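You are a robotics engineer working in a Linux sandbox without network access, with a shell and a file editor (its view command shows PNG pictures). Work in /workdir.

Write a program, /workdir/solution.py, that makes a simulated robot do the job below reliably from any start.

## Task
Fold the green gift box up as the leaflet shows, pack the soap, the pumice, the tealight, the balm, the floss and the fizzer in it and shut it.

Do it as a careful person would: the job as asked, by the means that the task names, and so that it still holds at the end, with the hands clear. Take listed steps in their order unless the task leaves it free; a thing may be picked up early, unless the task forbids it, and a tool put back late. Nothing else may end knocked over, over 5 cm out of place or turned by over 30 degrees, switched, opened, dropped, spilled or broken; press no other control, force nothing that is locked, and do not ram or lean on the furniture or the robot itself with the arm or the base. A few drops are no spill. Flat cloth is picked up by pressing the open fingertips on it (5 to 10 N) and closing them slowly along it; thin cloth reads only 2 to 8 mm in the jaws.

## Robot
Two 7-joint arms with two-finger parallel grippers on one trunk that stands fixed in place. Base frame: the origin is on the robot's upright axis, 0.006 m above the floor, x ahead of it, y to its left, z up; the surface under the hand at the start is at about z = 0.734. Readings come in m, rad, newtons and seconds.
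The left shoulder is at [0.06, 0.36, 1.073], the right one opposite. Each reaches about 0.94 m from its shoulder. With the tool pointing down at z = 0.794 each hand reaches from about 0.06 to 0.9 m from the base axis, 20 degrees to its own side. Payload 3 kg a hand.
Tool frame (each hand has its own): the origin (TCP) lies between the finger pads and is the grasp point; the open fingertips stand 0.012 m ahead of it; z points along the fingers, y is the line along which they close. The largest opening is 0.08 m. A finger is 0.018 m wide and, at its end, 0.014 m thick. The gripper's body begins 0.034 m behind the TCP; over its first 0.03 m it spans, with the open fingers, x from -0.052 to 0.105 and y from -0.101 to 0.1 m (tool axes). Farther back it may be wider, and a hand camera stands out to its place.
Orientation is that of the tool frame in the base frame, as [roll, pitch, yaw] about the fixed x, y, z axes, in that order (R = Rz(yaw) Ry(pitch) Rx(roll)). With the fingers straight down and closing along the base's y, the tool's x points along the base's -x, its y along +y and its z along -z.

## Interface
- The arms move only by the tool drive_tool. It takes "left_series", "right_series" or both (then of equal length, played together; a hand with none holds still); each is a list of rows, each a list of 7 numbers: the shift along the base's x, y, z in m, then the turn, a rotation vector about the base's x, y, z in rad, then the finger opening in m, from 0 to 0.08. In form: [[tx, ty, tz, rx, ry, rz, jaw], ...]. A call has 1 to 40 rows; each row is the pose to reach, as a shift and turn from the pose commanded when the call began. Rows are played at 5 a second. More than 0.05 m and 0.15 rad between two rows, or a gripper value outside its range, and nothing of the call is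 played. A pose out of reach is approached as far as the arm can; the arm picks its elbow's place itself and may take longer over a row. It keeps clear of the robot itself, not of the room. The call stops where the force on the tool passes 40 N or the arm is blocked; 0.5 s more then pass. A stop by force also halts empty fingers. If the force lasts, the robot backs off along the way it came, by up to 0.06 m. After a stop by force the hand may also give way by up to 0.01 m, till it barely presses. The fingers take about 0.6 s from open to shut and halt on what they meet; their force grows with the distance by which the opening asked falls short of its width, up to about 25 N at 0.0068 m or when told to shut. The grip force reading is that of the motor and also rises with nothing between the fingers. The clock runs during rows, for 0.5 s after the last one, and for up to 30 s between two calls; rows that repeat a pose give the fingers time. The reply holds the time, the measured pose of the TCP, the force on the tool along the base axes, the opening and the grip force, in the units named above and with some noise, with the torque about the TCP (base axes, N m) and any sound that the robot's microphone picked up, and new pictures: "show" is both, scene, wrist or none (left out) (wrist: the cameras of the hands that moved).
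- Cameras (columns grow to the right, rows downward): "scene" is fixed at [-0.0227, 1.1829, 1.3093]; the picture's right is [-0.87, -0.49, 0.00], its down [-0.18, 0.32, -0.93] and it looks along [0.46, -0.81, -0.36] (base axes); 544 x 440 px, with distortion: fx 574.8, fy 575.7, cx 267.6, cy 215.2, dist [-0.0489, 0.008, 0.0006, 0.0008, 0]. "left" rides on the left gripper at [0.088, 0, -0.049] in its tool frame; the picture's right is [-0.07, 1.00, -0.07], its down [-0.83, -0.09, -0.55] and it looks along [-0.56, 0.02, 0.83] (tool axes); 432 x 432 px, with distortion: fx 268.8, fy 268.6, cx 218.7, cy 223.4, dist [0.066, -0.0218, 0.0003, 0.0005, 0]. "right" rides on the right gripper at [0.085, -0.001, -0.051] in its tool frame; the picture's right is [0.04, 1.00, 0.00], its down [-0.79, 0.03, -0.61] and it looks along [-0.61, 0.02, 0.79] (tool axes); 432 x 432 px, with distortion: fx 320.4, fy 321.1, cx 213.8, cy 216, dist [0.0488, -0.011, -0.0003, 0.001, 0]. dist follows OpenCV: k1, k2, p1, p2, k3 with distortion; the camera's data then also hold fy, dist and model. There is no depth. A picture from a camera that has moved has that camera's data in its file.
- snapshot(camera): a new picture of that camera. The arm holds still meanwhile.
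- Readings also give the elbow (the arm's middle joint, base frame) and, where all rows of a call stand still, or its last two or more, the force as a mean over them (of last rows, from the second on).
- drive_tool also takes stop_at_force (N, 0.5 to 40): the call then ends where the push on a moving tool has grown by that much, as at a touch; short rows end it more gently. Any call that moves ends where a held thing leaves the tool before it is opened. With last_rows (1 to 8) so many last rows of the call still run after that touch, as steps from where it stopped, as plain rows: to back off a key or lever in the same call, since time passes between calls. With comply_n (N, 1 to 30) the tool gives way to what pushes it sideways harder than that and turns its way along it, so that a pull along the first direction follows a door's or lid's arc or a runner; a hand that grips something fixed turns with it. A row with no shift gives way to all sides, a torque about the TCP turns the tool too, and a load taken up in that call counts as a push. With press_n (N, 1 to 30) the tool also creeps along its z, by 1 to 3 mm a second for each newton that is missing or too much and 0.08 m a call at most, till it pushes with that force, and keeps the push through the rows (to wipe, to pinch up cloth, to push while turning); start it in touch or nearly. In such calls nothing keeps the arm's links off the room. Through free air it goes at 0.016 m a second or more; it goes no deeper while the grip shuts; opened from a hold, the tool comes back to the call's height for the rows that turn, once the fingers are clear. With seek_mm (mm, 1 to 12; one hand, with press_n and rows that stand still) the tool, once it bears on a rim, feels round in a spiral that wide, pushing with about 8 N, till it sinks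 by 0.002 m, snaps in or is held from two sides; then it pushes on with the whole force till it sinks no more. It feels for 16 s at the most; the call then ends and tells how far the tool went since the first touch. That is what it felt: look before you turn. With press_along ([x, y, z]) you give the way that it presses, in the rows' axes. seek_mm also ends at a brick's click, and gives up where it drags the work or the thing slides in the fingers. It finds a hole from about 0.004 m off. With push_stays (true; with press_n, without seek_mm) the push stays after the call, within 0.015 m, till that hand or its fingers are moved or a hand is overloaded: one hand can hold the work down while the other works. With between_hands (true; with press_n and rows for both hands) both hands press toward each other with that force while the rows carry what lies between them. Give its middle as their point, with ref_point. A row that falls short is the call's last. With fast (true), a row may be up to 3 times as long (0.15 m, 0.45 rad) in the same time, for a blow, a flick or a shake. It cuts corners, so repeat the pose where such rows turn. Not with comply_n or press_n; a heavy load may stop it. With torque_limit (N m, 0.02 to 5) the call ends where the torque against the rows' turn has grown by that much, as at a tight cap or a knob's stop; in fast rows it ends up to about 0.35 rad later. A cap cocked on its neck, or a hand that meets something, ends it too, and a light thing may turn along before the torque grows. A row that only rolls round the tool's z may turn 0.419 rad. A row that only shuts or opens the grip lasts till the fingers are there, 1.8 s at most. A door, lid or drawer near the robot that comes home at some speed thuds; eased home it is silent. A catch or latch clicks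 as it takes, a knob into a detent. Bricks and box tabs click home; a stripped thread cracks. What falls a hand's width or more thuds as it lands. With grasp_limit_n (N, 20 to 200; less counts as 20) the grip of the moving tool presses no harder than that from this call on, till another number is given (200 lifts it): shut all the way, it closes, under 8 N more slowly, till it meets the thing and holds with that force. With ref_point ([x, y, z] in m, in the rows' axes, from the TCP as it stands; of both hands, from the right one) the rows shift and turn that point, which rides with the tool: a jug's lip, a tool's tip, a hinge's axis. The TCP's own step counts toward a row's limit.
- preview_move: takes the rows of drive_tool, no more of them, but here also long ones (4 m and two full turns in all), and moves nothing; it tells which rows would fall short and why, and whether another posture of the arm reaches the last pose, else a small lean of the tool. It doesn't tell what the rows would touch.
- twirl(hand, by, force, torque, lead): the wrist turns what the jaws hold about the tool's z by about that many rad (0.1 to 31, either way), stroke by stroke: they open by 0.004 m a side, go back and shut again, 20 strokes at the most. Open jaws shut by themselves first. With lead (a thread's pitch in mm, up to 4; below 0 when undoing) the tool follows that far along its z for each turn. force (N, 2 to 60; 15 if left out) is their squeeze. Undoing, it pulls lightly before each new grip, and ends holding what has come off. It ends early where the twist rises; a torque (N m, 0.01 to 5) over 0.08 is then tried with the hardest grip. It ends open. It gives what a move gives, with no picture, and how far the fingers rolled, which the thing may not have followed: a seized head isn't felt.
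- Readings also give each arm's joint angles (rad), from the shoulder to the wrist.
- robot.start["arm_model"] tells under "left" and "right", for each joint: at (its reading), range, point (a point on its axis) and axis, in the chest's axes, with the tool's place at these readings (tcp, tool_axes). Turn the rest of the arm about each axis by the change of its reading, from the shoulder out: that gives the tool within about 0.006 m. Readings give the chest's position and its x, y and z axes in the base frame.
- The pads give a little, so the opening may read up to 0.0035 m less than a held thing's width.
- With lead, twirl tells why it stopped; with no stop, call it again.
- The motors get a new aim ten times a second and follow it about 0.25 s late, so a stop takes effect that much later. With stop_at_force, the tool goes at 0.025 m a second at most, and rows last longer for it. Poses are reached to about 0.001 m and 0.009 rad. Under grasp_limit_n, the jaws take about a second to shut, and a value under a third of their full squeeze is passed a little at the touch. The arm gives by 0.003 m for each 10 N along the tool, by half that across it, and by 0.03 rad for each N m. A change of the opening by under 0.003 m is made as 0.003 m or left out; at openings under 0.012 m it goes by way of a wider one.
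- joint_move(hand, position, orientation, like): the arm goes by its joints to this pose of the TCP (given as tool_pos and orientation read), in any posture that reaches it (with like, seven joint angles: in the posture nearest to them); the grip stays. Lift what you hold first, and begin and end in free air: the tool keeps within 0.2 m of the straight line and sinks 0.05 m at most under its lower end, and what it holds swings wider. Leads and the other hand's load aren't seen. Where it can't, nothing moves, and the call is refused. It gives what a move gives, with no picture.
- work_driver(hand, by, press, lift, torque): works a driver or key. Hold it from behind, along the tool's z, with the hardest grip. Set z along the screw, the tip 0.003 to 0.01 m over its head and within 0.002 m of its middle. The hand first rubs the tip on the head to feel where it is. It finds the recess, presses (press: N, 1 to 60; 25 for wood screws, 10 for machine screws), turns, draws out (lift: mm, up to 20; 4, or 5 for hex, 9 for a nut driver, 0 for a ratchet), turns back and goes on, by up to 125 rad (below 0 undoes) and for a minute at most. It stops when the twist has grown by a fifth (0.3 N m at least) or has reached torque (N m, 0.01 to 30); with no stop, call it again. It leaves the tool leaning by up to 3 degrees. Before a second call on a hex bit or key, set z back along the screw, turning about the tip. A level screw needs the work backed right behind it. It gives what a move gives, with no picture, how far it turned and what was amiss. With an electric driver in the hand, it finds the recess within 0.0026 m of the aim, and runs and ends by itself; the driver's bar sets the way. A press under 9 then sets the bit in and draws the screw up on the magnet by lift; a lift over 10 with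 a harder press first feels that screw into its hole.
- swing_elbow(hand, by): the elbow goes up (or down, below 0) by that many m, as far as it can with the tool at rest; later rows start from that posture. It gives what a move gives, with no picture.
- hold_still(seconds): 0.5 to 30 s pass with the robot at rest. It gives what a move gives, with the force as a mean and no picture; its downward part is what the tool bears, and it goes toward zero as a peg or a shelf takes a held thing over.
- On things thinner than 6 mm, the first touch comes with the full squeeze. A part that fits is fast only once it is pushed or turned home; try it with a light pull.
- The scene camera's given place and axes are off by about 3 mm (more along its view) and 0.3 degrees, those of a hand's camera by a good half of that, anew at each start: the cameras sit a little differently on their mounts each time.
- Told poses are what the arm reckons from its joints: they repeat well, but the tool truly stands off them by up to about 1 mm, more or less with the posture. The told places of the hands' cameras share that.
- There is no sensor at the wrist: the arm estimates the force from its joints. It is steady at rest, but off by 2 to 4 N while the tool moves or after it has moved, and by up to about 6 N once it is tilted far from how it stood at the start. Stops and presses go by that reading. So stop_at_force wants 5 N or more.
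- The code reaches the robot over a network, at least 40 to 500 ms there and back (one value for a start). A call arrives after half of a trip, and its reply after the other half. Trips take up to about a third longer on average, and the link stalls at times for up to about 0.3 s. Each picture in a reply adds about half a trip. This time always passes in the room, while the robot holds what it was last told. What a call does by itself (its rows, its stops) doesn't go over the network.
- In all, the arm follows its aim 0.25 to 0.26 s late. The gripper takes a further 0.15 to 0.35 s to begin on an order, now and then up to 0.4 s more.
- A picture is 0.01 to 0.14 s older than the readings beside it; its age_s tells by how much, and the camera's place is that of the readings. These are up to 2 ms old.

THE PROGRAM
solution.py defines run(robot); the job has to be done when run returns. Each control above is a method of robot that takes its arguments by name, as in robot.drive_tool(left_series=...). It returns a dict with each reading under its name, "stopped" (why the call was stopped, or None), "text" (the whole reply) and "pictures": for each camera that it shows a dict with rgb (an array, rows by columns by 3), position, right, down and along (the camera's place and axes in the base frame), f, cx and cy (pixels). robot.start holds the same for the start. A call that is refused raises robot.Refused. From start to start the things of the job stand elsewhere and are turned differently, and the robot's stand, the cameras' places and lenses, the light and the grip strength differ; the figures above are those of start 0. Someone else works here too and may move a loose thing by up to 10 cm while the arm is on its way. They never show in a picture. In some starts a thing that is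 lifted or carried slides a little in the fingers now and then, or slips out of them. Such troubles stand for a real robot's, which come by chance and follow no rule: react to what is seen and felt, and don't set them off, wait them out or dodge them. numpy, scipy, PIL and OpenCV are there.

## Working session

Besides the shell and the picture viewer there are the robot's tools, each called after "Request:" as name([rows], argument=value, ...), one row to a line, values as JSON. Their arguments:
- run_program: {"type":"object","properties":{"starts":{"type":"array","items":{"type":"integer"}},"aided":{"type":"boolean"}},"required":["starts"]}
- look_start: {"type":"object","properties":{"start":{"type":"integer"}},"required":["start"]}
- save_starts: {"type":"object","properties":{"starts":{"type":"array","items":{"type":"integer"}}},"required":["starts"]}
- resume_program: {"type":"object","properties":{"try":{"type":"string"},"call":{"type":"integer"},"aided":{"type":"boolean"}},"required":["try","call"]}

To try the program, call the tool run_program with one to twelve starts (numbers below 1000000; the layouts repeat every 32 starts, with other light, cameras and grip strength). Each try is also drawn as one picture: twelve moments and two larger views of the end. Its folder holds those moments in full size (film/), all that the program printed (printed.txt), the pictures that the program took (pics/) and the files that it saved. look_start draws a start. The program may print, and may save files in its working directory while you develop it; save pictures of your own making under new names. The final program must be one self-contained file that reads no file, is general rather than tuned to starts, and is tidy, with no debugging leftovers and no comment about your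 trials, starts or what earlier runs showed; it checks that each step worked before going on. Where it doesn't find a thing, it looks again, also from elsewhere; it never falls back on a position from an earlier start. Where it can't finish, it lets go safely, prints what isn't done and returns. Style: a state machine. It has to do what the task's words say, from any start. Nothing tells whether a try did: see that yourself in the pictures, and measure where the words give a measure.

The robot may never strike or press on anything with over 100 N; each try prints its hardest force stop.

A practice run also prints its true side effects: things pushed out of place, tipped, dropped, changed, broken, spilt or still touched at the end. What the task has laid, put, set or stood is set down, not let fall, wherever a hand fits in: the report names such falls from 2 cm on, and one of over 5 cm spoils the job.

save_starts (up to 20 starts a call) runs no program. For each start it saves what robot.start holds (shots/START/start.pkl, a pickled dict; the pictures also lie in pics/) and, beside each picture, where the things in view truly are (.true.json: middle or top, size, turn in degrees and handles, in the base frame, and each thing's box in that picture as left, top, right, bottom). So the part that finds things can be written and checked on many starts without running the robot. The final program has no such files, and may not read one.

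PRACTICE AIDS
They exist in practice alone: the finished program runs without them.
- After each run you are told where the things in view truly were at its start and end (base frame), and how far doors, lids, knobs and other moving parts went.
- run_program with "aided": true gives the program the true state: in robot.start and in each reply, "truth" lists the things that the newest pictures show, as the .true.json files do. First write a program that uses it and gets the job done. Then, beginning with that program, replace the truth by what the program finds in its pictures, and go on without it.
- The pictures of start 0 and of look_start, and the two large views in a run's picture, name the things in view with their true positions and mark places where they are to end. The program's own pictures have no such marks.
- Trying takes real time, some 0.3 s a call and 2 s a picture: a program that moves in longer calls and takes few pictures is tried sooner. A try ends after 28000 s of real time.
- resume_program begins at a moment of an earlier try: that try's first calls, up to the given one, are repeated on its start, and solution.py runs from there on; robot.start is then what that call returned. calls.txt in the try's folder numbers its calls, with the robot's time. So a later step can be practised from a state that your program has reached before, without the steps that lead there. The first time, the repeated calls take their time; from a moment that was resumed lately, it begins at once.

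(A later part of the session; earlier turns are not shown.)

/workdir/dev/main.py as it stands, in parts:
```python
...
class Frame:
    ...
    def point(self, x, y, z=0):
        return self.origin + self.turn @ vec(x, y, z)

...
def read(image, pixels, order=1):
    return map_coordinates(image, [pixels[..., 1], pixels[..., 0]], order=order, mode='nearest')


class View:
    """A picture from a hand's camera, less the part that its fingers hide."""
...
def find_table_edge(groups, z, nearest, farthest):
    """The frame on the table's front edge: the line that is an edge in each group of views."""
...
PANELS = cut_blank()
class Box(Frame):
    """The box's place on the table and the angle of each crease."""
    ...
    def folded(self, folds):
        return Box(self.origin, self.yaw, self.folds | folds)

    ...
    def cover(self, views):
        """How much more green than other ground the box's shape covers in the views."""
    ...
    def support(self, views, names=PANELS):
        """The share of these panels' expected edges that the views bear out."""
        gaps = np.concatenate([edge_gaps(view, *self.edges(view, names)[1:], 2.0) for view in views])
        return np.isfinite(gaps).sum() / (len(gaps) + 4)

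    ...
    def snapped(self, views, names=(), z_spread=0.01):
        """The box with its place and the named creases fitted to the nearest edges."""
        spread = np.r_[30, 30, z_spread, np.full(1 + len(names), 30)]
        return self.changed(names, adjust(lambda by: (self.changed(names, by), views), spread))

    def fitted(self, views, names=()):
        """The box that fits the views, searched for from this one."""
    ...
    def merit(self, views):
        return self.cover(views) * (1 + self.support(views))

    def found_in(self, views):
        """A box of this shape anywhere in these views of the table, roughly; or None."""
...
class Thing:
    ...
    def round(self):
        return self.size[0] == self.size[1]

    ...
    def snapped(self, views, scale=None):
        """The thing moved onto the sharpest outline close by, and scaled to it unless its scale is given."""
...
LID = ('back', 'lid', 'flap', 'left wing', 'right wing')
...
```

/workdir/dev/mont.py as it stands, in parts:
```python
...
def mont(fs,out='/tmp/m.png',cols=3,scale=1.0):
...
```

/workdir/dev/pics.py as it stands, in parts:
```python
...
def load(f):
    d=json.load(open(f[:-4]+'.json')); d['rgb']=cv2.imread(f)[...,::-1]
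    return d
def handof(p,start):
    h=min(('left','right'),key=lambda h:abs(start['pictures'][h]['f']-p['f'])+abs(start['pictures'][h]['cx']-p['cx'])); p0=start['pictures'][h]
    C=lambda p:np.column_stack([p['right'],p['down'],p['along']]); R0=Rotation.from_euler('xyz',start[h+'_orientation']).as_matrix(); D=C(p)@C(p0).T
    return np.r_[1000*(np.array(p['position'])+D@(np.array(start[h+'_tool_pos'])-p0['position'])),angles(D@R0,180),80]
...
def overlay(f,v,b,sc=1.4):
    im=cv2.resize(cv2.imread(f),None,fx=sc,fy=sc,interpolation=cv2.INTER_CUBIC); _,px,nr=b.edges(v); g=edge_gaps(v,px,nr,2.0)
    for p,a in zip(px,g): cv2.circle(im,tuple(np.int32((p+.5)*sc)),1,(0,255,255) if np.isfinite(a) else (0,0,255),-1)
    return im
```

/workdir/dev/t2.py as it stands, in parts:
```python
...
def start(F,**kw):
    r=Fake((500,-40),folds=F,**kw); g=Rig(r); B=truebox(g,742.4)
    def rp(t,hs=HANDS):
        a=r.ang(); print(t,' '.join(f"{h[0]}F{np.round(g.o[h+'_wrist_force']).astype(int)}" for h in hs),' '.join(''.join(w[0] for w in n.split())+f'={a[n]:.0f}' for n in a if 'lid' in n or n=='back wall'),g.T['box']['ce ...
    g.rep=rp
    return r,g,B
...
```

Request:
run_program(starts=[85,86,87,88,89,90])

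```text
start 85: the program ran to its end; ended at 910 s after 475 calls; force stops 0; side effects: none; picture: runs/068_start85/film.png
truly, at the start (base frame, m): green gift box middle [0.526, -0.164, 0.751], turned -81.0 degrees; soap middle [0.53, -0.385, 0.758], turned 132.0 degrees; green gift box inside top [0.528, -0.164, 0.752], turned -81.0 degrees; pumice middle [0.463, 0.245, 0.758], turned -70.0 degrees; tealight middle [0.496, -0.503, 0.757], turned 96.0 degrees; balm middle [0.429, 0.079, 0.759], turned -94.0 degrees; floss middle [0.457, -0.359, 0.758], turned -163.0 degrees; fizzer middle [0.507, 0.047, 0.759], turned -127.0 degrees; green gift box right front ear middle [0.461, -0.287, 0.751], turned to 0.0 degrees (shut 90.0, open 0.0); green gift box left side middle [0.508, -0.055, 0.751], turned to 0.0 degrees (shut 90.0, open 0.0); green gift box right side middle [0.544, -0.273, 0.751], turned to 0.0 degrees (shut 90.0, open 0.0); green gift box left front ear middle [0.425, -0.069, 0.751], turned to 0.0 degrees (shut 90.0, open 0.0); green gift box left back ear middle [0.59, -0.042, 0.751], turned to 0.0 degrees (shut 90.0, open 0.0); green gift box inner wall middle [0.4, -0.185, 0.751], turned to 0.0 degrees (shut 90.0, open 0.0); green gift box wall top middle [0.422, -0.181, 0.751], turned to -0.0 degrees (shut 90.0, open 0.0); green gift box front wall middle [0.444, -0.177, 0.751], turned to -0.0 degrees (shut 90.0, open 0.0)
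truly, at the end (base frame, m): green gift box middle [0.452, 0.008, 0.751], turned -85.0 degrees; green gift box inside top [0.454, 0.008, 0.752], turned -85.0 degrees; green gift box right lid wing middle [0.464, -0.079, 0.776], turned to 87.0 degrees (shut 90.0, open 0.0); green gift box left lid wing middle [0.449, 0.096, 0.776], turned to 87.5 degrees (shut 90.0, open 0.0); green gift box right side middle [0.459, -0.083, 0.77], turned to 89.7 degrees (shut 90.0, open 0.0); green gift box left side middle [0.444, 0.099, 0.77], turned to 91.5 degrees (shut 90.0, open 0.0); green gift box lid middle [0.459, 0.009, 0.789], turned to 92.6 degrees (shut 90.0, open 0.0); green gift box back wall middle [0.517, 0.013, 0.77], turned to 86.5 degrees (shut 90.0, open 0.0); green gift box wall top middle [0.391, 0.003, 0.788], turned to 95.0 degrees (shut 90.0, open 0.0); green gift box lid flap middle [0.399, 0.004, 0.776], turned to 86.3 degrees (shut 90.0, open 0.0); green gift box inner wall middle [0.395, 0.004, 0.769], turned to 83.9 degrees (shut 90.0, open 0.0); green gift box front wall middle [0.388, 0.003, 0.77], turned to 89.2 degrees (shut 90.0, open 0.0); leaflet middle [0.944, -0.104, 0.882], turned -86.0 degrees
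truly, parts that move: green gift box right front ear turns from 90 (shut) to 0 (open) degrees: 0 at the start, -62.9 to 159.1 on the way, 89.5 at the end; green gift box left side turns from 90 (shut) to 0 (open) degrees: 0 at the start, 0 to 157.1 on the way, 91.5 at the end; green gift box right side turns from 90 (shut) to 0 (open) degrees: 0 at the start, 0 to 155.5 on the way, 89.7 at the end; green gift box left front ear turns from 90 (shut) to 0 (open) degrees: 0 at the start, -68.1 to 162.9 on the way, 89.5 at the end; green gift box left back ear turns from 90 (shut) to 0 (open) degrees: 0 at the start, -68.1 to 160.7 on the way, 89.3 at the end; green gift box inner wall turns from 90 (shut) to 0 (open) degrees: 0 at the start, 0 to 109.8 on the way, 83.9 at the end; green gift box wall top turns from 90 (shut) to 0 (open) degrees: -0 at the start, -0 to 98.3 on the way, 95 at the end; green gift box front wall turns from 90 (shut) to 0 (open) degrees: -0 at the start, -0.1 to 91.6 on the way, 89.2 at the end
pack: stopped in row 27 (right hand): the held thing left the tool; the commanded pose is now the measured one
pack: the soap is not in the grip as it should be
pack: stopped in row 13 (left hand): the held thing left the tool; the commanded pose is now the measured one
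pack: stopped in row 12 (right hand): the held thing left the tool; the commanded pose is now the measured one
The box is folded, packed and shut.

start 86: the program ran to its end; ended at 823 s after 365 calls; force stops 0; side effects: none; picture: runs/068_start86/film.png
truly, at the start (base frame, m): green gift box middle [0.549, -0.158, 0.742], turned -105.0 degrees; soap middle [0.65, 0.037, 0.749], turned -81.0 degrees; green gift box inside top [0.551, -0.158, 0.744], turned -105.0 degrees; pumice middle [0.606, -0.469, 0.75], turned 55.0 degrees; tealight middle [0.703, 0.168, 0.749], turned -113.0 degrees; balm middle [0.551, -0.361, 0.749], turned -94.0 degrees; floss middle [0.468, -0.4, 0.75], turned -158.0 degrees; fizzer middle [0.58, 0.138, 0.751], turned 163.0 degrees; green gift box right front ear middle [0.439, -0.242, 0.742], turned to 0.0 degrees (shut 90.0, open 0.0); green gift box right side middle [0.52, -0.265, 0.742], turned to 0.0 degrees (shut 90.0, open 0.0); green gift box left front ear middle [0.497, -0.029, 0.742], turned to 0.0 degrees (shut 90.0, open 0.0); green gift box left side middle [0.578, -0.051, 0.742], turned to 0.0 degrees (shut 90.0, open 0.0); green gift box left back ear middle [0.658, -0.073, 0.742], turned to 0.0 degrees (shut 90.0, open 0.0); green gift box right back ear middle [0.599, -0.286, 0.742], turned to 0.0 degrees (shut 90.0, open 0.0); green gift box front wall middle [0.469, -0.136, 0.742], turned to -0.0 degrees (shut 90.0, open 0.0); green gift box wall top middle [0.447, -0.13, 0.742], turned to -0.0 degrees (shut 90.0, open 0.0)
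truly, at the end (base frame, m): green gift box middle [0.534, -0.006, 0.742], turned -94.0 degrees; green gift box inside top [0.536, -0.007, 0.744], turned -94.0 degrees; green gift box left lid wing middle [0.545, 0.081, 0.767], turned to 87.5 degrees (shut 90.0, open 0.0); green gift box right lid wing middle [0.533, -0.094, 0.767], turned to 86.7 degrees (shut 90.0, open 0.0); green gift box left side middle [0.54, 0.084, 0.761], turned to 91.5 degrees (shut 90.0, open 0.0); green gift box right side middle [0.528, -0.098, 0.761], turned to 88.9 degrees (shut 90.0, open 0.0); green gift box lid middle [0.542, -0.007, 0.781], turned to 92.6 degrees (shut 90.0, open 0.0); green gift box back wall middle [0.599, -0.011, 0.761], turned to 86.5 degrees (shut 90.0, open 0.0); green gift box wall top middle [0.473, -0.002, 0.78], turned to 90.6 degrees (shut 90.0, open 0.0); green gift box lid flap middle [0.482, -0.003, 0.767], turned to 86.3 degrees (shut 90.0, open 0.0); green gift box inner wall middle [0.477, -0.003, 0.762], turned to 88.3 degrees (shut 90.0, open 0.0); green gift box front wall middle [0.47, -0.002, 0.761], turned to 89.2 degrees (shut 90.0, open 0.0); leaflet middle [0.992, -0.009, 0.873], turned -74.0 degrees
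truly, parts that move: green gift box right front ear turns from 90 (shut) to 0 (open) degrees: 0 at the start, -62.1 to 159.3 on the way, 89.5 at the end; green gift box right side turns from 90 (shut) to 0 (open) degrees: 0 at the start, 0 to 155.3 on the way, 88.9 at the end; green gift box left front ear turns from 90 (shut) to 0 (open) degrees: 0 at the start, -68.2 to 160.9 on the way, 89.5 at the end; green gift box left side turns from 90 (shut) to 0 (open) degrees: 0 at the start, 0 to 157.1 on the way, 91.5 at the end; green gift box left back ear turns from 90 (shut) to 0 (open) degrees: 0 at the start, -68.1 to 155.7 on the way, 89.3 at the end; green gift box right back ear turns from 90 (shut) to 0 (open) degrees: 0 at the start, -62.1 to 153.5 on the way, 89.2 at the end; green gift box front wall turns from 90 (shut) to 0 (open) degrees: -0 at the start, -0 to 91.6 on the way, 89.2 at the end; green gift box wall top turns from 90 (shut) to 0 (open) degrees: -0 at the start, -0 to 98.7 on the way, 90.6 at the end
The box is folded, packed and shut.

start 87: the program ran to its end; ended at 892 s after 394 calls; force stops 0; side effects: none; picture: runs/068_start87/film.png
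truly, at the start (base frame, m): green gift box middle [0.595, -0.038, 0.735], turned -104.0 degrees; soap middle [0.716, -0.232, 0.743], turned -61.0 degrees; green gift box inside top [0.597, -0.038, 0.737], turned -104.0 degrees; pumice middle [0.52, -0.222, 0.743], turned -34.0 degrees; tealight middle [0.505, 0.289, 0.742], turned 49.0 degrees; balm middle [0.519, -0.28, 0.743], turned -177.0 degrees; floss middle [0.412, 0.207, 0.742], turned -145.0 degrees; fizzer middle [0.709, 0.106, 0.743], turned 34.0 degrees; green gift box left front ear middle [0.539, 0.09, 0.735], turned to 0.0 degrees (shut 90.0, open 0.0); green gift box left side middle [0.621, 0.07, 0.735], turned to 0.0 degrees (shut 90.0, open 0.0); green gift box inner wall middle [0.471, -0.007, 0.735], turned to 0.0 degrees (shut 90.0, open 0.0); green gift box wall top middle [0.492, -0.012, 0.735], turned to -0.0 degrees (shut 90.0, open 0.0); green gift box front wall middle [0.514, -0.018, 0.735], turned to -0.0 degrees (shut 90.0, open 0.0); green gift box left back ear middle [0.701, 0.05, 0.735], turned to 0.0 degrees (shut 90.0, open 0.0); green gift box right side middle [0.569, -0.145, 0.735], turned to 0.0 degrees (shut 90.0, open 0.0); green gift box right back ear middle [0.649, -0.164, 0.735], turned to 0.0 degrees (shut 90.0, open 0.0)
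truly, at the end (base frame, m): green gift box middle [0.499, -0.028, 0.735], turned -85.0 degrees; green gift box inside top [0.501, -0.028, 0.737], turned -85.0 degrees; green gift box right lid wing middle [0.512, -0.115, 0.76], turned to 86.7 degrees (shut 90.0, open 0.0); green gift box left lid wing middle [0.495, 0.059, 0.76], turned to 87.5 degrees (shut 90.0, open 0.0); green gift box right side middle [0.508, -0.12, 0.754], turned to 88.9 degrees (shut 90.0, open 0.0); green gift box left side middle [0.49, 0.062, 0.754], turned to 91.5 degrees (shut 90.0, open 0.0); green gift box lid middle [0.506, -0.028, 0.774], turned to 92.5 degrees (shut 90.0, open 0.0); green gift box back wall middle [0.564, -0.022, 0.754], turned to 86.5 degrees (shut 90.0, open 0.0); green gift box wall top middle [0.438, -0.034, 0.773], turned to 90.9 degrees (shut 90.0, open 0.0); green gift box lid flap middle [0.446, -0.033, 0.76], turned to 86.4 degrees (shut 90.0, open 0.0); green gift box inner wall middle [0.442, -0.034, 0.754], turned to 88.1 degrees (shut 90.0, open 0.0); green gift box front wall middle [0.435, -0.035, 0.754], turned to 89.2 degrees (shut 90.0, open 0.0); leaflet middle [0.956, 0.03, 0.866], turned -86.0 degrees
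truly, parts that move: green gift box left front ear turns from 90 (shut) to 0 (open) degrees: 0 at the start, -65.9 to 162.2 on the way, 89.5 at the end; green gift box left side turns from 90 (shut) to 0 (open) degrees: 0 at the start, 0 to 156.4 on the way, 91.5 at the end; green gift box inner wall turns from 90 (shut) to 0 (open) degrees: 0 at the start, 0 to 110.2 on the way, 88.1 at the end; green gift box wall top turns from 90 (shut) to 0 (open) degrees: -0 at the start, -0 to 98.7 on the way, 90.9 at the end; green gift box front wall turns from 90 (shut) to 0 (open) degrees: -0 at the start, -0.1 to 91.6 on the way, 89.2 at the end; green gift box left back ear turns from 90 (shut) to 0 (open) degrees: 0 at the start, -65.9 to 155.6 on the way, 89.3 at the end; green gift box right side turns from 90 (shut) to 0 (open) degrees: 0 at the start, 0 to 155.5 on the way, 88.9 at the end; green gift box right back ear turns from 90 (shut) to 0 (open) degrees: 0 at the start, -63 to 154.2 on the way, 89.2 at the end
pack: something is under the thing
The box is folded, packed and shut.

start 88: the program ran to its end; ended at 230 s after 86 calls; force stops 1, the hardest at 40 N; side effects: none; picture: runs/068_start88/film.png
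truly, at the start (base frame, m): green gift box middle [0.602, 0.003, 0.747], turned -96.0 degrees; soap middle [0.562, 0.367, 0.754], turned -137.0 degrees; green gift box inside top [0.603, 0.003, 0.748], turned -96.0 degrees; pumice middle [0.491, -0.189, 0.756], turned 140.0 degrees; tealight middle [0.536, 0.239, 0.754], turned 140.0 degrees; balm middle [0.522, -0.31, 0.754], turned -125.0 degrees; floss middle [0.687, -0.172, 0.754], turned -48.0 degrees; fizzer middle [0.72, 0.34, 0.755], turned -84.0 degrees; green gift box left front ear middle [0.53, 0.122, 0.747], turned to 0.0 degrees (shut 90.0, open 0.0); green gift box right back ear middle [0.671, -0.116, 0.747], turned to 0.0 degrees (shut 90.0, open 0.0); green gift box left side middle [0.614, 0.113, 0.747], turned to 0.0 degrees (shut 90.0, open 0.0); green gift box right side middle [0.589, -0.107, 0.747], turned to 0.0 degrees (shut 90.0, open 0.0); green gift box right lid wing middle [0.753, -0.116, 0.747], turned to 0.0 degrees (shut 90.0, open 0.0); green gift box inner wall middle [0.475, 0.017, 0.747], turned to 0.0 degrees (shut 90.0, open 0.0); green gift box wall top middle [0.497, 0.015, 0.747], turned to -0.0 degrees (shut 90.0, open 0.0); green gift box front wall middle [0.519, 0.012, 0.747], turned to -0.0 degrees (shut 90.0, open 0.0)
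truly, at the end (base frame, m): green gift box middle [0.602, 0.003, 0.747], turned -96.0 degrees; soap middle [0.562, 0.367, 0.754], turned -137.0 degrees; green gift box inside top [0.603, 0.003, 0.748], turned -96.0 degrees; pumice middle [0.491, -0.189, 0.756], turned 140.0 degrees; tealight middle [0.536, 0.239, 0.754], turned 140.0 degrees; balm middle [0.522, -0.31, 0.754], turned -125.0 degrees; floss middle [0.687, -0.172, 0.754], turned -48.0 degrees; fizzer middle [0.72, 0.34, 0.755], turned -84.0 degrees; green gift box left front ear middle [0.53, 0.122, 0.747], turned to 0.0 degrees (shut 90.0, open 0.0); green gift box left side middle [0.614, 0.113, 0.747], turned to 0.0 degrees (shut 90.0, open 0.0); green gift box right side middle [0.589, -0.107, 0.747], turned to 0.0 degrees (shut 90.0, open 0.0); green gift box right front ear middle [0.505, -0.097, 0.747], turned to 0.0 degrees (shut 90.0, open 0.0); green gift box front wall middle [0.519, 0.012, 0.747], turned to -0.0 degrees (shut 90.0, open 0.0); green gift box wall top middle [0.497, 0.015, 0.747], turned to -0.0 degrees (shut 90.0, open 0.0); green gift box left back ear middle [0.696, 0.103, 0.747], turned to 0.0 degrees (shut 90.0, open 0.0); green gift box inner wall middle [0.475, 0.017, 0.747], turned to 0.0 degrees (shut 90.0, open 0.0)
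truly, parts that move: green gift box left front ear turns from 90 (shut) to 0 (open) degrees: 0 at the start, 0 to 0 on the way, 0 at the end; green gift box right back ear turns from 90 (shut) to 0 (open) degrees: 0 at the start, 0 to 0 on the way, 0 at the end; green gift box left side turns from 90 (shut) to 0 (open) degrees: 0 at the start, 0 to 0 on the way, 0 at the end; green gift box right side turns from 90 (shut) to 0 (open) degrees: 0 at the start, 0 to 0 on the way, 0 at the end; green gift box right lid wing turns from 90 (shut) to 0 (open) degrees: 0 at the start, 0 to 0 on the way, 0 at the end; green gift box inner wall turns from 90 (shut) to 0 (open) degrees: 0 at the start, 0 to 0 on the way, 0 at the end; green gift box wall top turns from 90 (shut) to 0 (open) degrees: -0 at the start, -0 to -0 on the way, -0 at the end; green gift box front wall turns from 90 (shut) to 0 (open) degrees: -0 at the start, -0 to -0 on the way, -0 at the end
feel_table: the table's edge is not where it was seen
feel_table: the table's edge is not where it was seen
feel_table: the table's edge is not where it was seen
feel_table: the table's edge is not where it was seen
feel_table: the table's edge is not where it was seen
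feel_table: the table's edge is not where it was seen
feel_table: the table's edge is not where it was seen
feel_table: the table's edge is not where it was seen
feel_table: the table's edge is not where it was seen
Could not feel table. Not done: fold the box, pack the things, shut the box.

start 89: the program ran to its end; ended at 807 s after 362 calls; force stops 0; side effects: none; picture: runs/068_start89/film.png
truly, at the start (base frame, m): green gift box middle [0.617, -0.076, 0.737], turned -122.0 degrees; soap middle [0.578, 0.121, 0.745], turned -113.0 degrees; green gift box inside top [0.619, -0.077, 0.739], turned -122.0 degrees; pumice middle [0.521, -0.27, 0.745], turned 126.0 degrees; tealight middle [0.77, 0.047, 0.743], turned 141.0 degrees; balm middle [0.466, -0.203, 0.746], turned 137.0 degrees; floss middle [0.488, 0.242, 0.745], turned 104.0 degrees; fizzer middle [0.544, -0.453, 0.745], turned 106.0 degrees; green gift box left front ear middle [0.604, 0.062, 0.737], turned to 0.0 degrees (shut 90.0, open 0.0); green gift box inner wall middle [0.509, -0.008, 0.737], turned to 0.0 degrees (shut 90.0, open 0.0); green gift box wall top middle [0.528, -0.02, 0.737], turned to -0.0 degrees (shut 90.0, open 0.0); green gift box front wall middle [0.547, -0.032, 0.737], turned to -0.0 degrees (shut 90.0, open 0.0); green gift box right side middle [0.558, -0.17, 0.737], turned to 0.0 degrees (shut 90.0, open 0.0); green gift box left side middle [0.676, 0.018, 0.737], turned to 0.0 degrees (shut 90.0, open 0.0); green gift box right front ear middle [0.487, -0.125, 0.737], turned to 0.0 degrees (shut 90.0, open 0.0); green gift box right back ear middle [0.628, -0.213, 0.737], turned to 0.0 degrees (shut 90.0, open 0.0)
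truly, at the end (base frame, m): green gift box middle [0.53, 0.0, 0.737], turned -85.0 degrees; green gift box inside top [0.532, 0.0, 0.739], turned -85.0 degrees; green gift box right lid wing middle [0.542, -0.087, 0.762], turned to 86.8 degrees (shut 90.0, open 0.0); green gift box left lid wing middle [0.528, 0.087, 0.762], turned to 87.4 degrees (shut 90.0, open 0.0); green gift box right side middle [0.538, -0.092, 0.757], turned to 89.0 degrees (shut 90.0, open 0.0); green gift box left side middle [0.523, 0.091, 0.757], turned to 91.3 degrees (shut 90.0, open 0.0); green gift box lid middle [0.537, 0.0, 0.776], turned to 93.2 degrees (shut 90.0, open 0.0); green gift box back wall middle [0.595, 0.005, 0.757], turned to 86.6 degrees (shut 90.0, open 0.0); green gift box wall top middle [0.469, -0.005, 0.775], turned to 91.2 degrees (shut 90.0, open 0.0); green gift box lid flap middle [0.478, -0.005, 0.761], turned to 85.8 degrees (shut 90.0, open 0.0); green gift box inner wall middle [0.473, -0.005, 0.757], turned to 87.8 degrees (shut 90.0, open 0.0); green gift box front wall middle [0.466, -0.005, 0.757], turned to 89.2 degrees (shut 90.0, open 0.0)
truly, parts that move: green gift box left front ear turns from 90 (shut) to 0 (open) degrees: 0 at the start, -64.9 to 160.6 on the way, 89.5 at the end; green gift box inner wall turns from 90 (shut) to 0 (open) degrees: 0 at the start, 0 to 109.9 on the way, 87.8 at the end; green gift box wall top turns from 90 (shut) to 0 (open) degrees: -0 at the start, -0 to 98.5 on the way, 91.2 at the end; green gift box front wall turns from 90 (shut) to 0 (open) degrees: -0 at the start, -0.1 to 91.6 on the way, 89.2 at the end; green gift box right side turns from 90 (shut) to 0 (open) degrees: 0 at the start, 0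 to 154.3 on the way, 89 at the end; green gift box left side turns from 90 (shut) to 0 (open) degrees: 0 at the start, 0 to 156.1 on the way, 91.3 at the end; green gift box right front ear turns from 90 (shut) to 0 (open) degrees: 0 at the start, -59.2 to 164 on the way, 89.5 at the end; green gift box right back ear turns from 90 (shut) to 0 (open) degrees: 0 at the start, -59.1 to 160.5 on the way, 89.2 at the end
The box is folded, packed and shut.

start 90: the program ran to its end; ended at 529 s after 262 calls; force stops 0; side effects: none; picture: runs/068_start90/film.png
truly, at the start (base frame, m): green gift box middle [0.608, 0.095, 0.742], turned -59.0 degrees; soap middle [0.518, 0.386, 0.75], turned -71.0 degrees; green gift box inside top [0.61, 0.096, 0.743], turned -59.0 degrees; pumice middle [0.558, 0.292, 0.75], turned 138.0 degrees; tealight middle [0.577, -0.171, 0.748], turned 74.0 degrees; balm middle [0.618, -0.132, 0.749], turned -117.0 degrees; floss middle [0.706, -0.307, 0.75], turned -155.0 degrees; fizzer middle [0.627, 0.386, 0.75], turned 149.0 degrees; green gift box left side middle [0.55, 0.189, 0.742], turned to 0.0 degrees (shut 90.0, open 0.0); green gift box left front ear middle [0.479, 0.145, 0.742], turned to 0.0 degrees (shut 90.0, open 0.0); green gift box left back ear middle [0.621, 0.232, 0.742], turned to 0.0 degrees (shut 90.0, open 0.0); green gift box left lid wing middle [0.695, 0.266, 0.742], turned to 0.0 degrees (shut 90.0, open 0.0); green gift box right front ear middle [0.594, -0.043, 0.742], turned to 0.0 degrees (shut 90.0, open 0.0); green gift box front wall middle [0.537, 0.051, 0.742], turned to -0.0 degrees (shut 90.0, open 0.0); green gift box wall top middle [0.518, 0.04, 0.742], turned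 to -0.0 degrees (shut 90.0, open 0.0); green gift box inner wall middle [0.499, 0.028, 0.742], turned to -0.0 degrees (shut 90.0, open 0.0)
truly, at the end (base frame, m): green gift box middle [0.576, 0.009, 0.742], turned -86.0 degrees; soap middle [0.518, 0.386, 0.75], turned -71.0 degrees; green gift box inside top [0.578, 0.009, 0.743], turned -86.0 degrees; pumice middle [0.558, 0.292, 0.75], turned 138.0 degrees; tealight middle [0.577, -0.269, 0.748], turned 74.0 degrees; balm middle [0.612, -0.358, 0.749], turned -116.0 degrees; floss middle [0.706, -0.307, 0.75], turned -155.0 degrees; fizzer middle [0.627, 0.386, 0.75], turned 149.0 degrees; green gift box left lid wing middle [0.711, 0.113, 0.806], turned to 56.2 degrees (shut 90.0, open 0.0); green gift box right lid wing middle [0.724, -0.076, 0.806], turned to 56.4 degrees (shut 90.0, open 0.0); green gift box left back ear middle [0.633, 0.082, 0.76], turned to 86.9 degrees (shut 90.0, open 0.0); green gift box right back ear middle [0.643, -0.057, 0.761], turned to 85.9 degrees (shut 90.0, open 0.0); green gift box right side middle [0.582, -0.083, 0.761], turned to 89.3 degrees (shut 90.0, open 0.0); green gift box left side middle [0.57, 0.099, 0.761], turned to 91.1 degrees (shut 90.0, open 0.0); green gift box lid flap middle [0.77, 0.022, 0.842], turned to 57.5 degrees (shut 90.0, open 0.0); green gift box lid middle [0.721, 0.019, 0.795], turned to -0.6 degrees (shut 90.0, open 0.0)
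truly, parts that move: green gift box left side turns from 90 (shut) to 0 (open) degrees: 0 at the start, 0 to 156.3 on the way, 91.1 at the end; green gift box left front ear turns from 90 (shut) to 0 (open) degrees: 0 at the start, -65.4 to 156.8 on the way, 89.5 at the end; green gift box left back ear turns from 90 (shut) to 0 (open) degrees: 0 at the start, -65.3 to 156.5 on the way, 86.9 at the end; green gift box left lid wing turns from 90 (shut) to 0 (open) degrees: 0 at the start, -0.2 to 103.1 on the way, 56.2 at the end; green gift box right front ear turns from 90 (shut) to 0 (open) degrees: 0 at the start, -62.4 to 160.3 on the way, 89.5 at the end; green gift box front wall turns from 90 (shut) to 0 (open) degrees: -0 at the start, -0 to 91.5 on the way, 89.3 at the end; green gift box wall top turns from 90 (shut) to 0 (open) degrees: -0 at the start, -0 to 98.4 on the way, 81.6 at the end; green gift box inner wall turns from 90 (shut) to 0 (open) degrees: -0 at the start, -0 to 109.7 on the way, 97.2 at the end
Could not crease the flap. Not done: fold the box, pack the things, shut the box.
```

```bash
cd /workdir && ls runs/068_start88 runs/068_start88/pics | head -50; head -40 runs/068_start88/calls.txt | cut -c1-200; cat dev/pics.py dev/mont.py
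```

```text
runs/068_start88:
calls.txt
film
film.png
pics
printed.txt
solution.py

runs/068_start88/pics:
000_left.json
000_left.png
000_right.json
000_right.png
000_scene.json
000_scene.png
003_left.json
003_left.png
004_right.json
004_right.png
007_left.json
007_left.png
008_right.json
008_right.png
010_left.json
010_left.png
011_right.json
011_right.png
013_left.json
013_left.png
014_right.json
014_right.png
017_left.json
017_left.png
018_right.json
018_right.png
020_left.json
020_left.png
021_right.json
021_right.png
1 1.3 s drive_tool
2 3.8 s drive_tool
3 4.0 s snapshot
4 4.3 s snapshot
5 7.1 s drive_tool
6 7.3 s snapshot
7 7.6 s snapshot
8 9.4 s drive_tool
9 9.6 s snapshot
10 9.9 s snapshot
11 11.6 s drive_tool
12 11.8 s snapshot
13 12.1 s snapshot
14 14.4 s drive_tool
15 14.6 s snapshot
16 14.9 s snapshot
17 17.1 s drive_tool
18 17.3 s snapshot
19 17.6 s snapshot
20 28.2 s drive_tool
21 29.7 s drive_tool
22 32.0 s drive_tool
23 33.3 s drive_tool
24 35.2 s drive_tool
25 39.3 s drive_tool
26 43.5 s drive_tool
27 49.8 s drive_tool
28 51.3 s drive_tool
29 53.7 s drive_tool
30 55.6 s drive_tool
31 57.8 s drive_tool
32 61.9 s drive_tool
33 66.0 s drive_tool
34 73.1 s drive_tool
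35 74.6 s drive_tool
36 76.9 s drive_tool
37 78.8 s drive_tool
38 80.8 s drive_tool
39 84.9 s drive_tool
40 89.0 s drive_tool
from main import *
import json,glob,pickle,time
np.set_printoptions(precision=1,suppress=True,linewidth=200)
def load(f):
    d=json.load(open(f[:-4]+'.json')); d['rgb']=cv2.imread(f)[...,::-1]
    return d
def handof(p,start):
    h=min(('left','right'),key=lambda h:abs(start['pictures'][h]['f']-p['f'])+abs(start['pictures'][h]['cx']-p['cx'])); p0=start['pictures'][h]
    C=lambda p:np.column_stack([p['right'],p['down'],p['along']]); R0=Rotation.from_euler('xyz',start[h+'_orientation']).as_matrix(); D=C(p)@C(p0).T
    return np.r_[1000*(np.array(p['position'])+D@(np.array(start[h+'_tool_pos'])-p0['position'])),angles(D@R0,180),80]
def looks(run):
    L=pickle.load(open(f'/workdir/runs/{run}/looks.pkl','rb'))
    fs=sorted([f for f in glob.glob(f'/workdir/runs/{run}/pics/*t.png') if '/000_' not in f],key=lambda f:int(f.split('/')[-1].split('_')[0]))
    both={f.rsplit('_',1)[0] for f in glob.glob(f'/workdir/runs/{run}/pics/*scene.png')}; fs=[f for f in fs if f.rsplit('_',1)[0] not in both]
    for l in L[::-1]: l['files']=[fs.pop() for k in l['sides']][::-1]
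    return L
def views(l): return [View(load(f),q,l.get('shifts',{k:0})[k]).corrected(l.get('errors',{k:np.zeros(6)})[k]) for k,f,q in zip(l['sides'],l['files'],l['hands'])]
def overlay(f,v,b,sc=1.4):
    im=cv2.resize(cv2.imread(f),None,fx=sc,fy=sc,interpolation=cv2.INTER_CUBIC); _,px,nr=b.edges(v); g=edge_gaps(v,px,nr,2.0)
    for p,a in zip(px,g): cv2.circle(im,tuple(np.int32((p+.5)*sc)),1,(0,255,255) if np.isfinite(a) else (0,0,255),-1)
    return im
import sys,cv2,numpy as np
def mont(fs,out='/tmp/m.png',cols=3,scale=1.0):
    ims=[]
    for f in fs:
        im=cv2.imread(f) if isinstance(f,str) else f
        im=cv2.resize(im,None,fx=scale,fy=scale,interpolation=cv2.INTER_AREA if scale<1 else cv2.INTER_CUBIC)
        if isinstance(f,str): cv2.putText(im,f.split('/')[-1][:-4],(3,12),0,0.42,(0,255,255),1)
        ims.append(im)
    h=max(i.shape[0] for i in ims); w=max(i.shape[1] for i in ims)
    rows=(len(ims)+cols-1)//cols
    M=np.zeros((rows*h,cols*w,3),np.uint8)
    for k,i in enumerate(ims): M[k//cols*h:k//cols*h+i.shape[0],k%cols*w:k%cols*w+i.shape[1]]=i
    cv2.imwrite(out,M)
if __name__=='__main__':
    mont(sys.argv[3:],cols=int(sys.argv[1]),scale=float(sys.argv[2]))
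```

View /workdir/runs/068_start88/film.png

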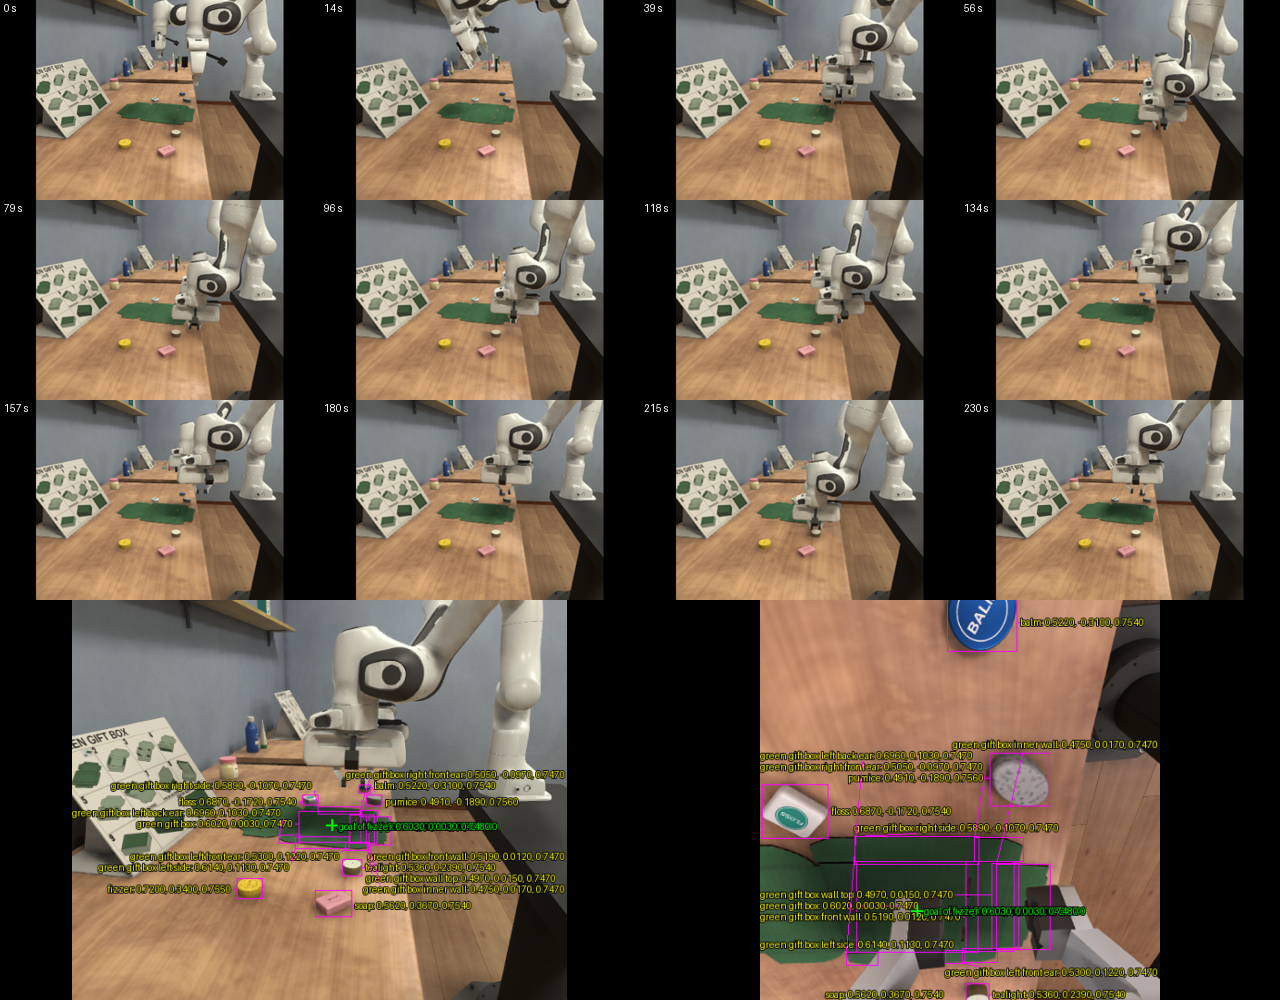

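```bash
cd /workdir/dev && cat > e88.py <<'E'
from pics import *
import sys
run=sys.argv[1]
P=f'/workdir/runs/{run}/pics/'
print(open(P+'003_left.json').read()[:900])
E
python e88.py 068_start88; python mont.py 4 0.7 $(ls ../runs/068_start88/pics/*t.png | grep -v 000_); ls ../shots | head -50; grep -n "force\|stop" ../runs/068_start88/calls.txt | head
```

```text
{"position": [0.3397, 0.4499, 1.1457], "right": [0.0014, 1.0, 0.0004], "down": [0.9653, -0.0015, 0.2614], "along": [0.2614, 0.0001, -0.9653], "f": 276.9, "cx": 215.9, "cy": 229.0, "fy": 276.4, "dist": [0.0477, -0.0154, -0.0003, -0.0007, 0], "model": "radial", "age_s": 0.04}
0
1
10
11
12
13
14
15
16
17
18
19
2
20
21
22
23
24
25
26
27
28
29
3
30
31
4
5
6
7
8
9
```

View /tmp/m.png

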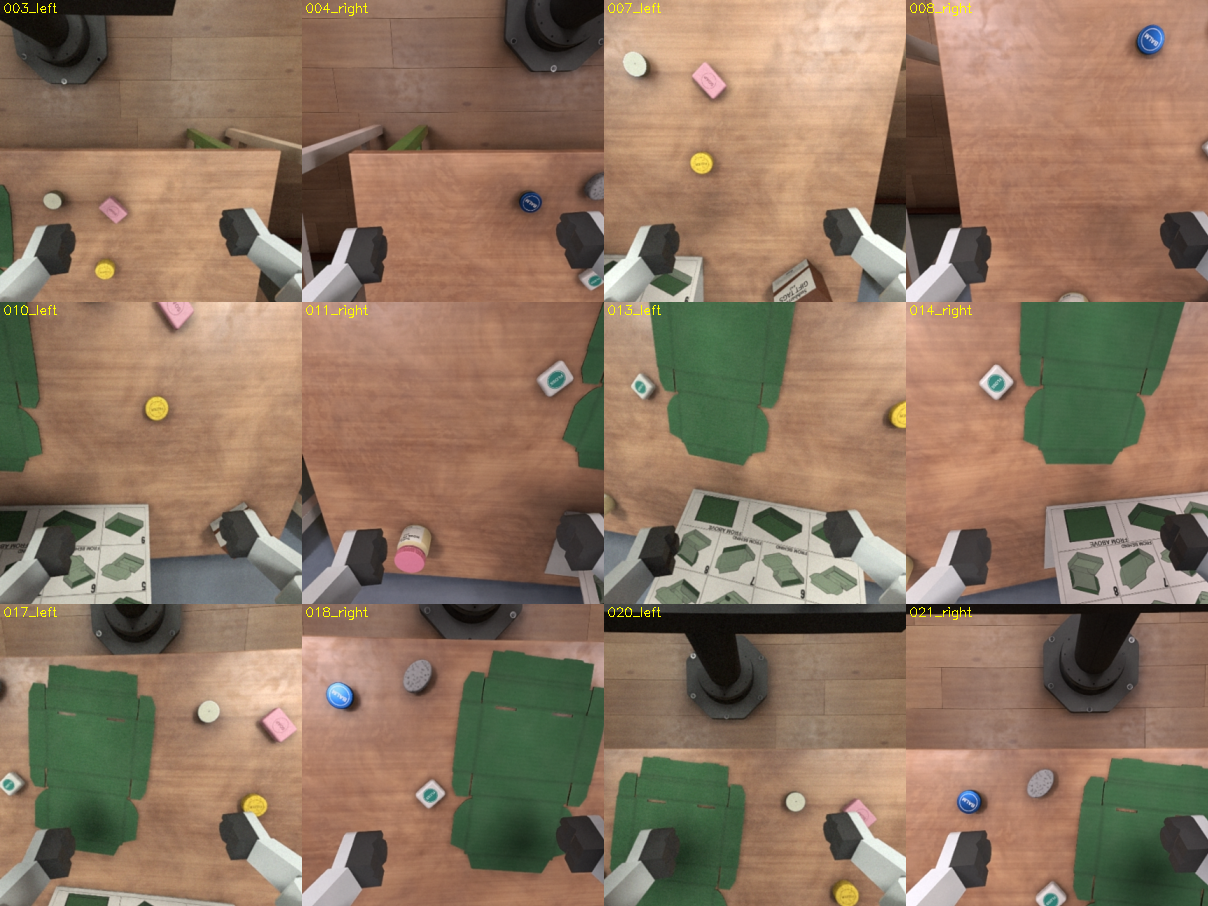

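```bash
cd /workdir/dev && cat >> pics.py <<'E'
def start_of(run):
    P=f'/workdir/runs/{run}/pics/'; n=int(run.split('start')[1])%32
    s=pickle.load(open(f'/workdir/shots/{n}/start.pkl','rb')); s['pictures']={h:load(P+f'000_{h}.png') for h in ('left','right')}; return s
def plain(run,lo=1,hi=9999):
    "views of a plain run: {number:(file,view)}"
    s=start_of(run); out={}
    for f in sorted(glob.glob(f'/workdir/runs/{run}/pics/*t.png')):
        n=int(f.split('/')[-1].split('_')[0])
        if lo<=n<=hi: p=load(f); out[n]=(f,View(p,handof(p,s)))
    return out
E
cat > e88.py <<'E'
from pics import *
import sys
run=sys.argv[1]
V=[v for f,v in plain(run,1,21).values()]
b=Box((0,0,736),0).found_in(V).snapped(V,z_spread=30); print(b.origin,b.yaw)
rng=[200,b.origin[0]]
e=find_table_edge([V[:2],V[2:]],b.origin[2],*rng); print(e.origin,e.yaw)
for i in (0,1,8,9,10,11):
    e=find_table_edge([[V[i]]],b.origin[2],400,480); print(i,e.origin,e.yaw, e.point(-V[i].eye[1],0))
E
python e88.py 068_start88
```

```text
[600.2   4.3 749.8] -96.445008346883
[430.5   0.  749.8] -89.59999999999997
0 [424.5   0.  749.8] -89.99999999999996 [424.5 449.9 749.8]
1 [435.    0.  749.8] -90.99999999999996 [ 427.1 -449.7  749.8]
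8 [429.    0.  749.8] -89.99999999999996 [429.  159.7 749.8]
9 [435.    0.  749.8] -89.99999999999996 [ 435.  -160.3  749.8]
10 [429.    0.  749.8] -89.99999999999996 [429.  160.1 749.8]
11 [433.5   0.  749.8] -89.99999999999996 [ 433.5 -159.8  749.8]
```

```bash
cd /workdir/dev && ls ../runs/068_start90/pics | grep png | tail -14 | tr '\n' ' '; cat > e90.py <<'E'
from pics import *
from mont import mont
V=plain('068_start90'); ns=sorted(V)[-10:]
fold=dict.fromkeys(PANELS,90.0)|{'floor':0,'back':33,'lid':0,'flap':56,'left wing':56,'right wing':56,'left back ear':85,'right back ear':85}
b=Box((576,9,740.5),-86,fold); ims=[]
for i in range(0,10,2):
    vs=[V[n][1] for n in ns[i:i+2]]
    for fl,bk in ((56,33),(28,16),(0,44)):
        f=b.folded({'flap':fl,'back':bk}).fitted(vs,LID); print(ns[i],fl,f.origin,[round(f.folds[n]) for n in LID],round(f.cover(vs)),round(f.support(vs),2),round(f.merit(vs)))
        if i==8 and fl!=28: ims+=[overlay(V[n][0],V[n][1],f) for n in ns[i:i+2]]
mont(ims,cols=2)
E
python e90.py
```

```text
215_left.png 216_right.png 218_left.png 219_right.png 238_left.png 239_right.png 255_left.png 256_right.png 270_left.png 271_right.png 284_left.png 285_right.png 298_left.png 299_right.png 238 56 [579.4   6.4 740.5] [39, 4, -13, -2, 54] 20913 0.7 35650
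238 28 [579.3   6.4 740.5] [39, 4, -13, -2, 54] 20912 0.7 35648
238 0 [579.3   6.4 740.5] [39, 4, -13, -2, 54] 20925 0.7 35671
255 56 [577.8   6.4 740.5] [38, 6, -5, 56, 56] 19686 0.76 34622
255 28 [577.8   6.4 740.5] [38, 6, -4, 56, 56] 19683 0.76 34617
255 0 [577.8   6.4 740.5] [38, 6, -4, 56, 56] 19683 0.76 34617
270 56 [577.3   7.  740.5] [27, 5, 56, 56, 55] 20124 0.73 34800
270 28 [577.3   7.  740.5] [27, 5, 56, 56, 55] 20124 0.73 34800
270 0 [577.2   7.  740.5] [27, 6, -37, 56, 55] 20401 0.75 35702
284 56 [576.6   7.7 740.5] [28, 5, 57, 56, 55] 19999 0.74 34791
284 28 [576.6   7.7 740.5] [28, 5, 57, 56, 55] 19999 0.74 34791
284 0 [576.5   7.7 740.5] [28, 5, -40, 56, 55] 20281 0.75 35555
298 56 [576.    8.1 740.5] [28, 5, 56, 56, 55] 20131 0.73 34804
298 28 [576.    8.1 740.5] [28, 5, 56, 56, 55] 20131 0.73 34804
298 0 [575.9   8.1 740.5] [28, 5, -37, 56, 55] 20378 0.74 35508
```

View /tmp/m.png

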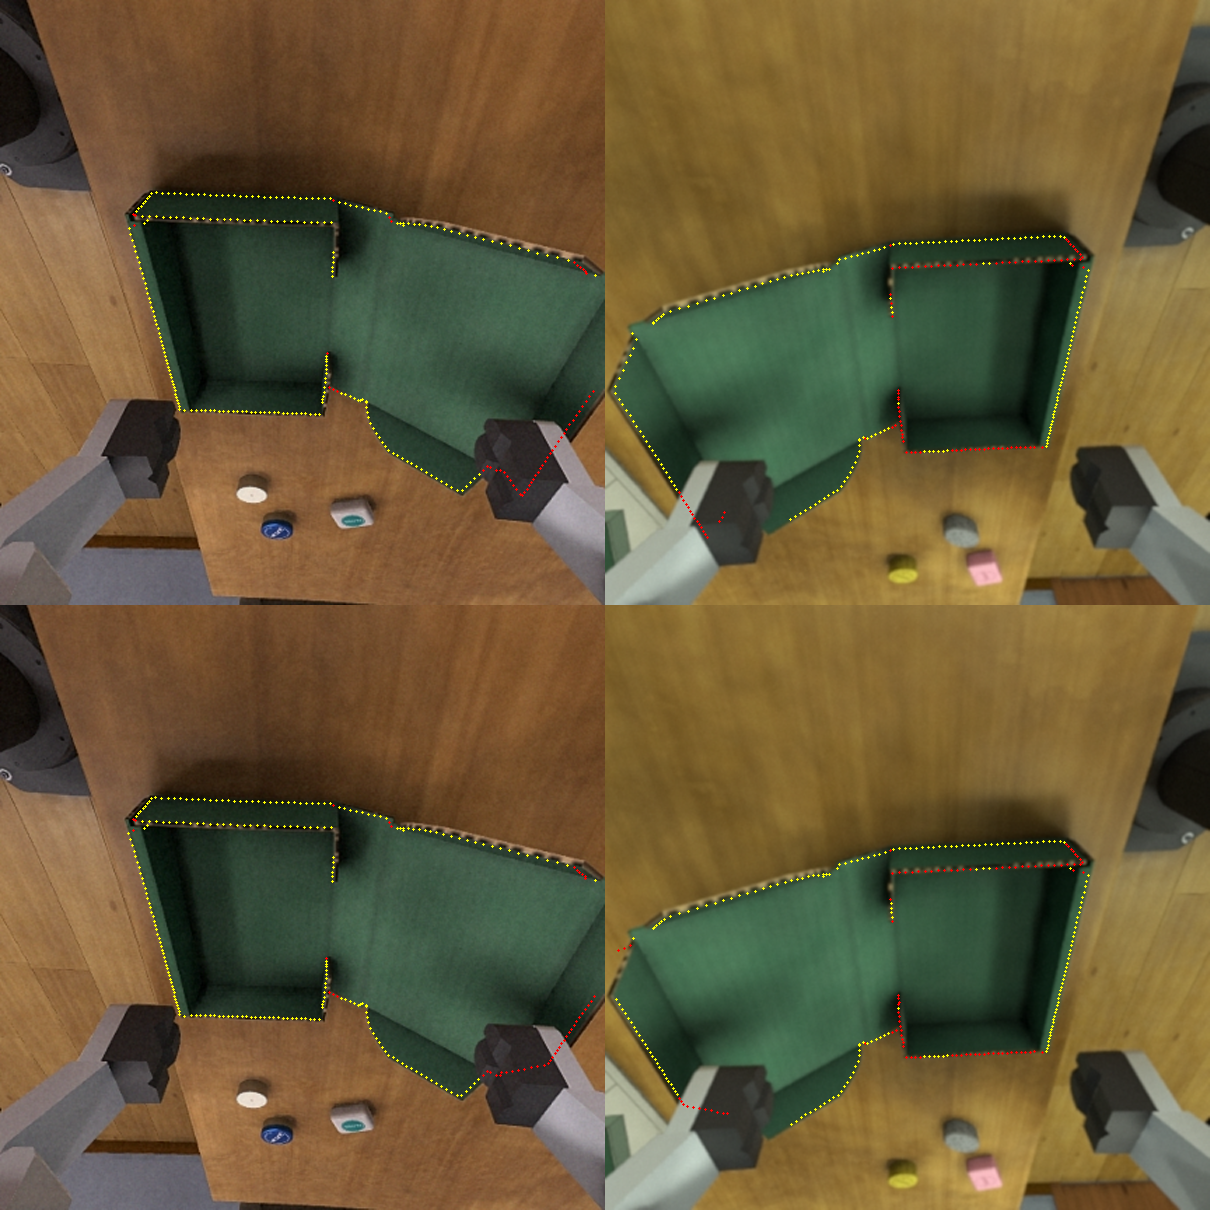

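```bash
cd /workdir/dev && python mont.py 6 0.5 $(ls ../runs/068_start85/pics/*t.png | tail -60 | head -58)
```

```text
(no output)
```

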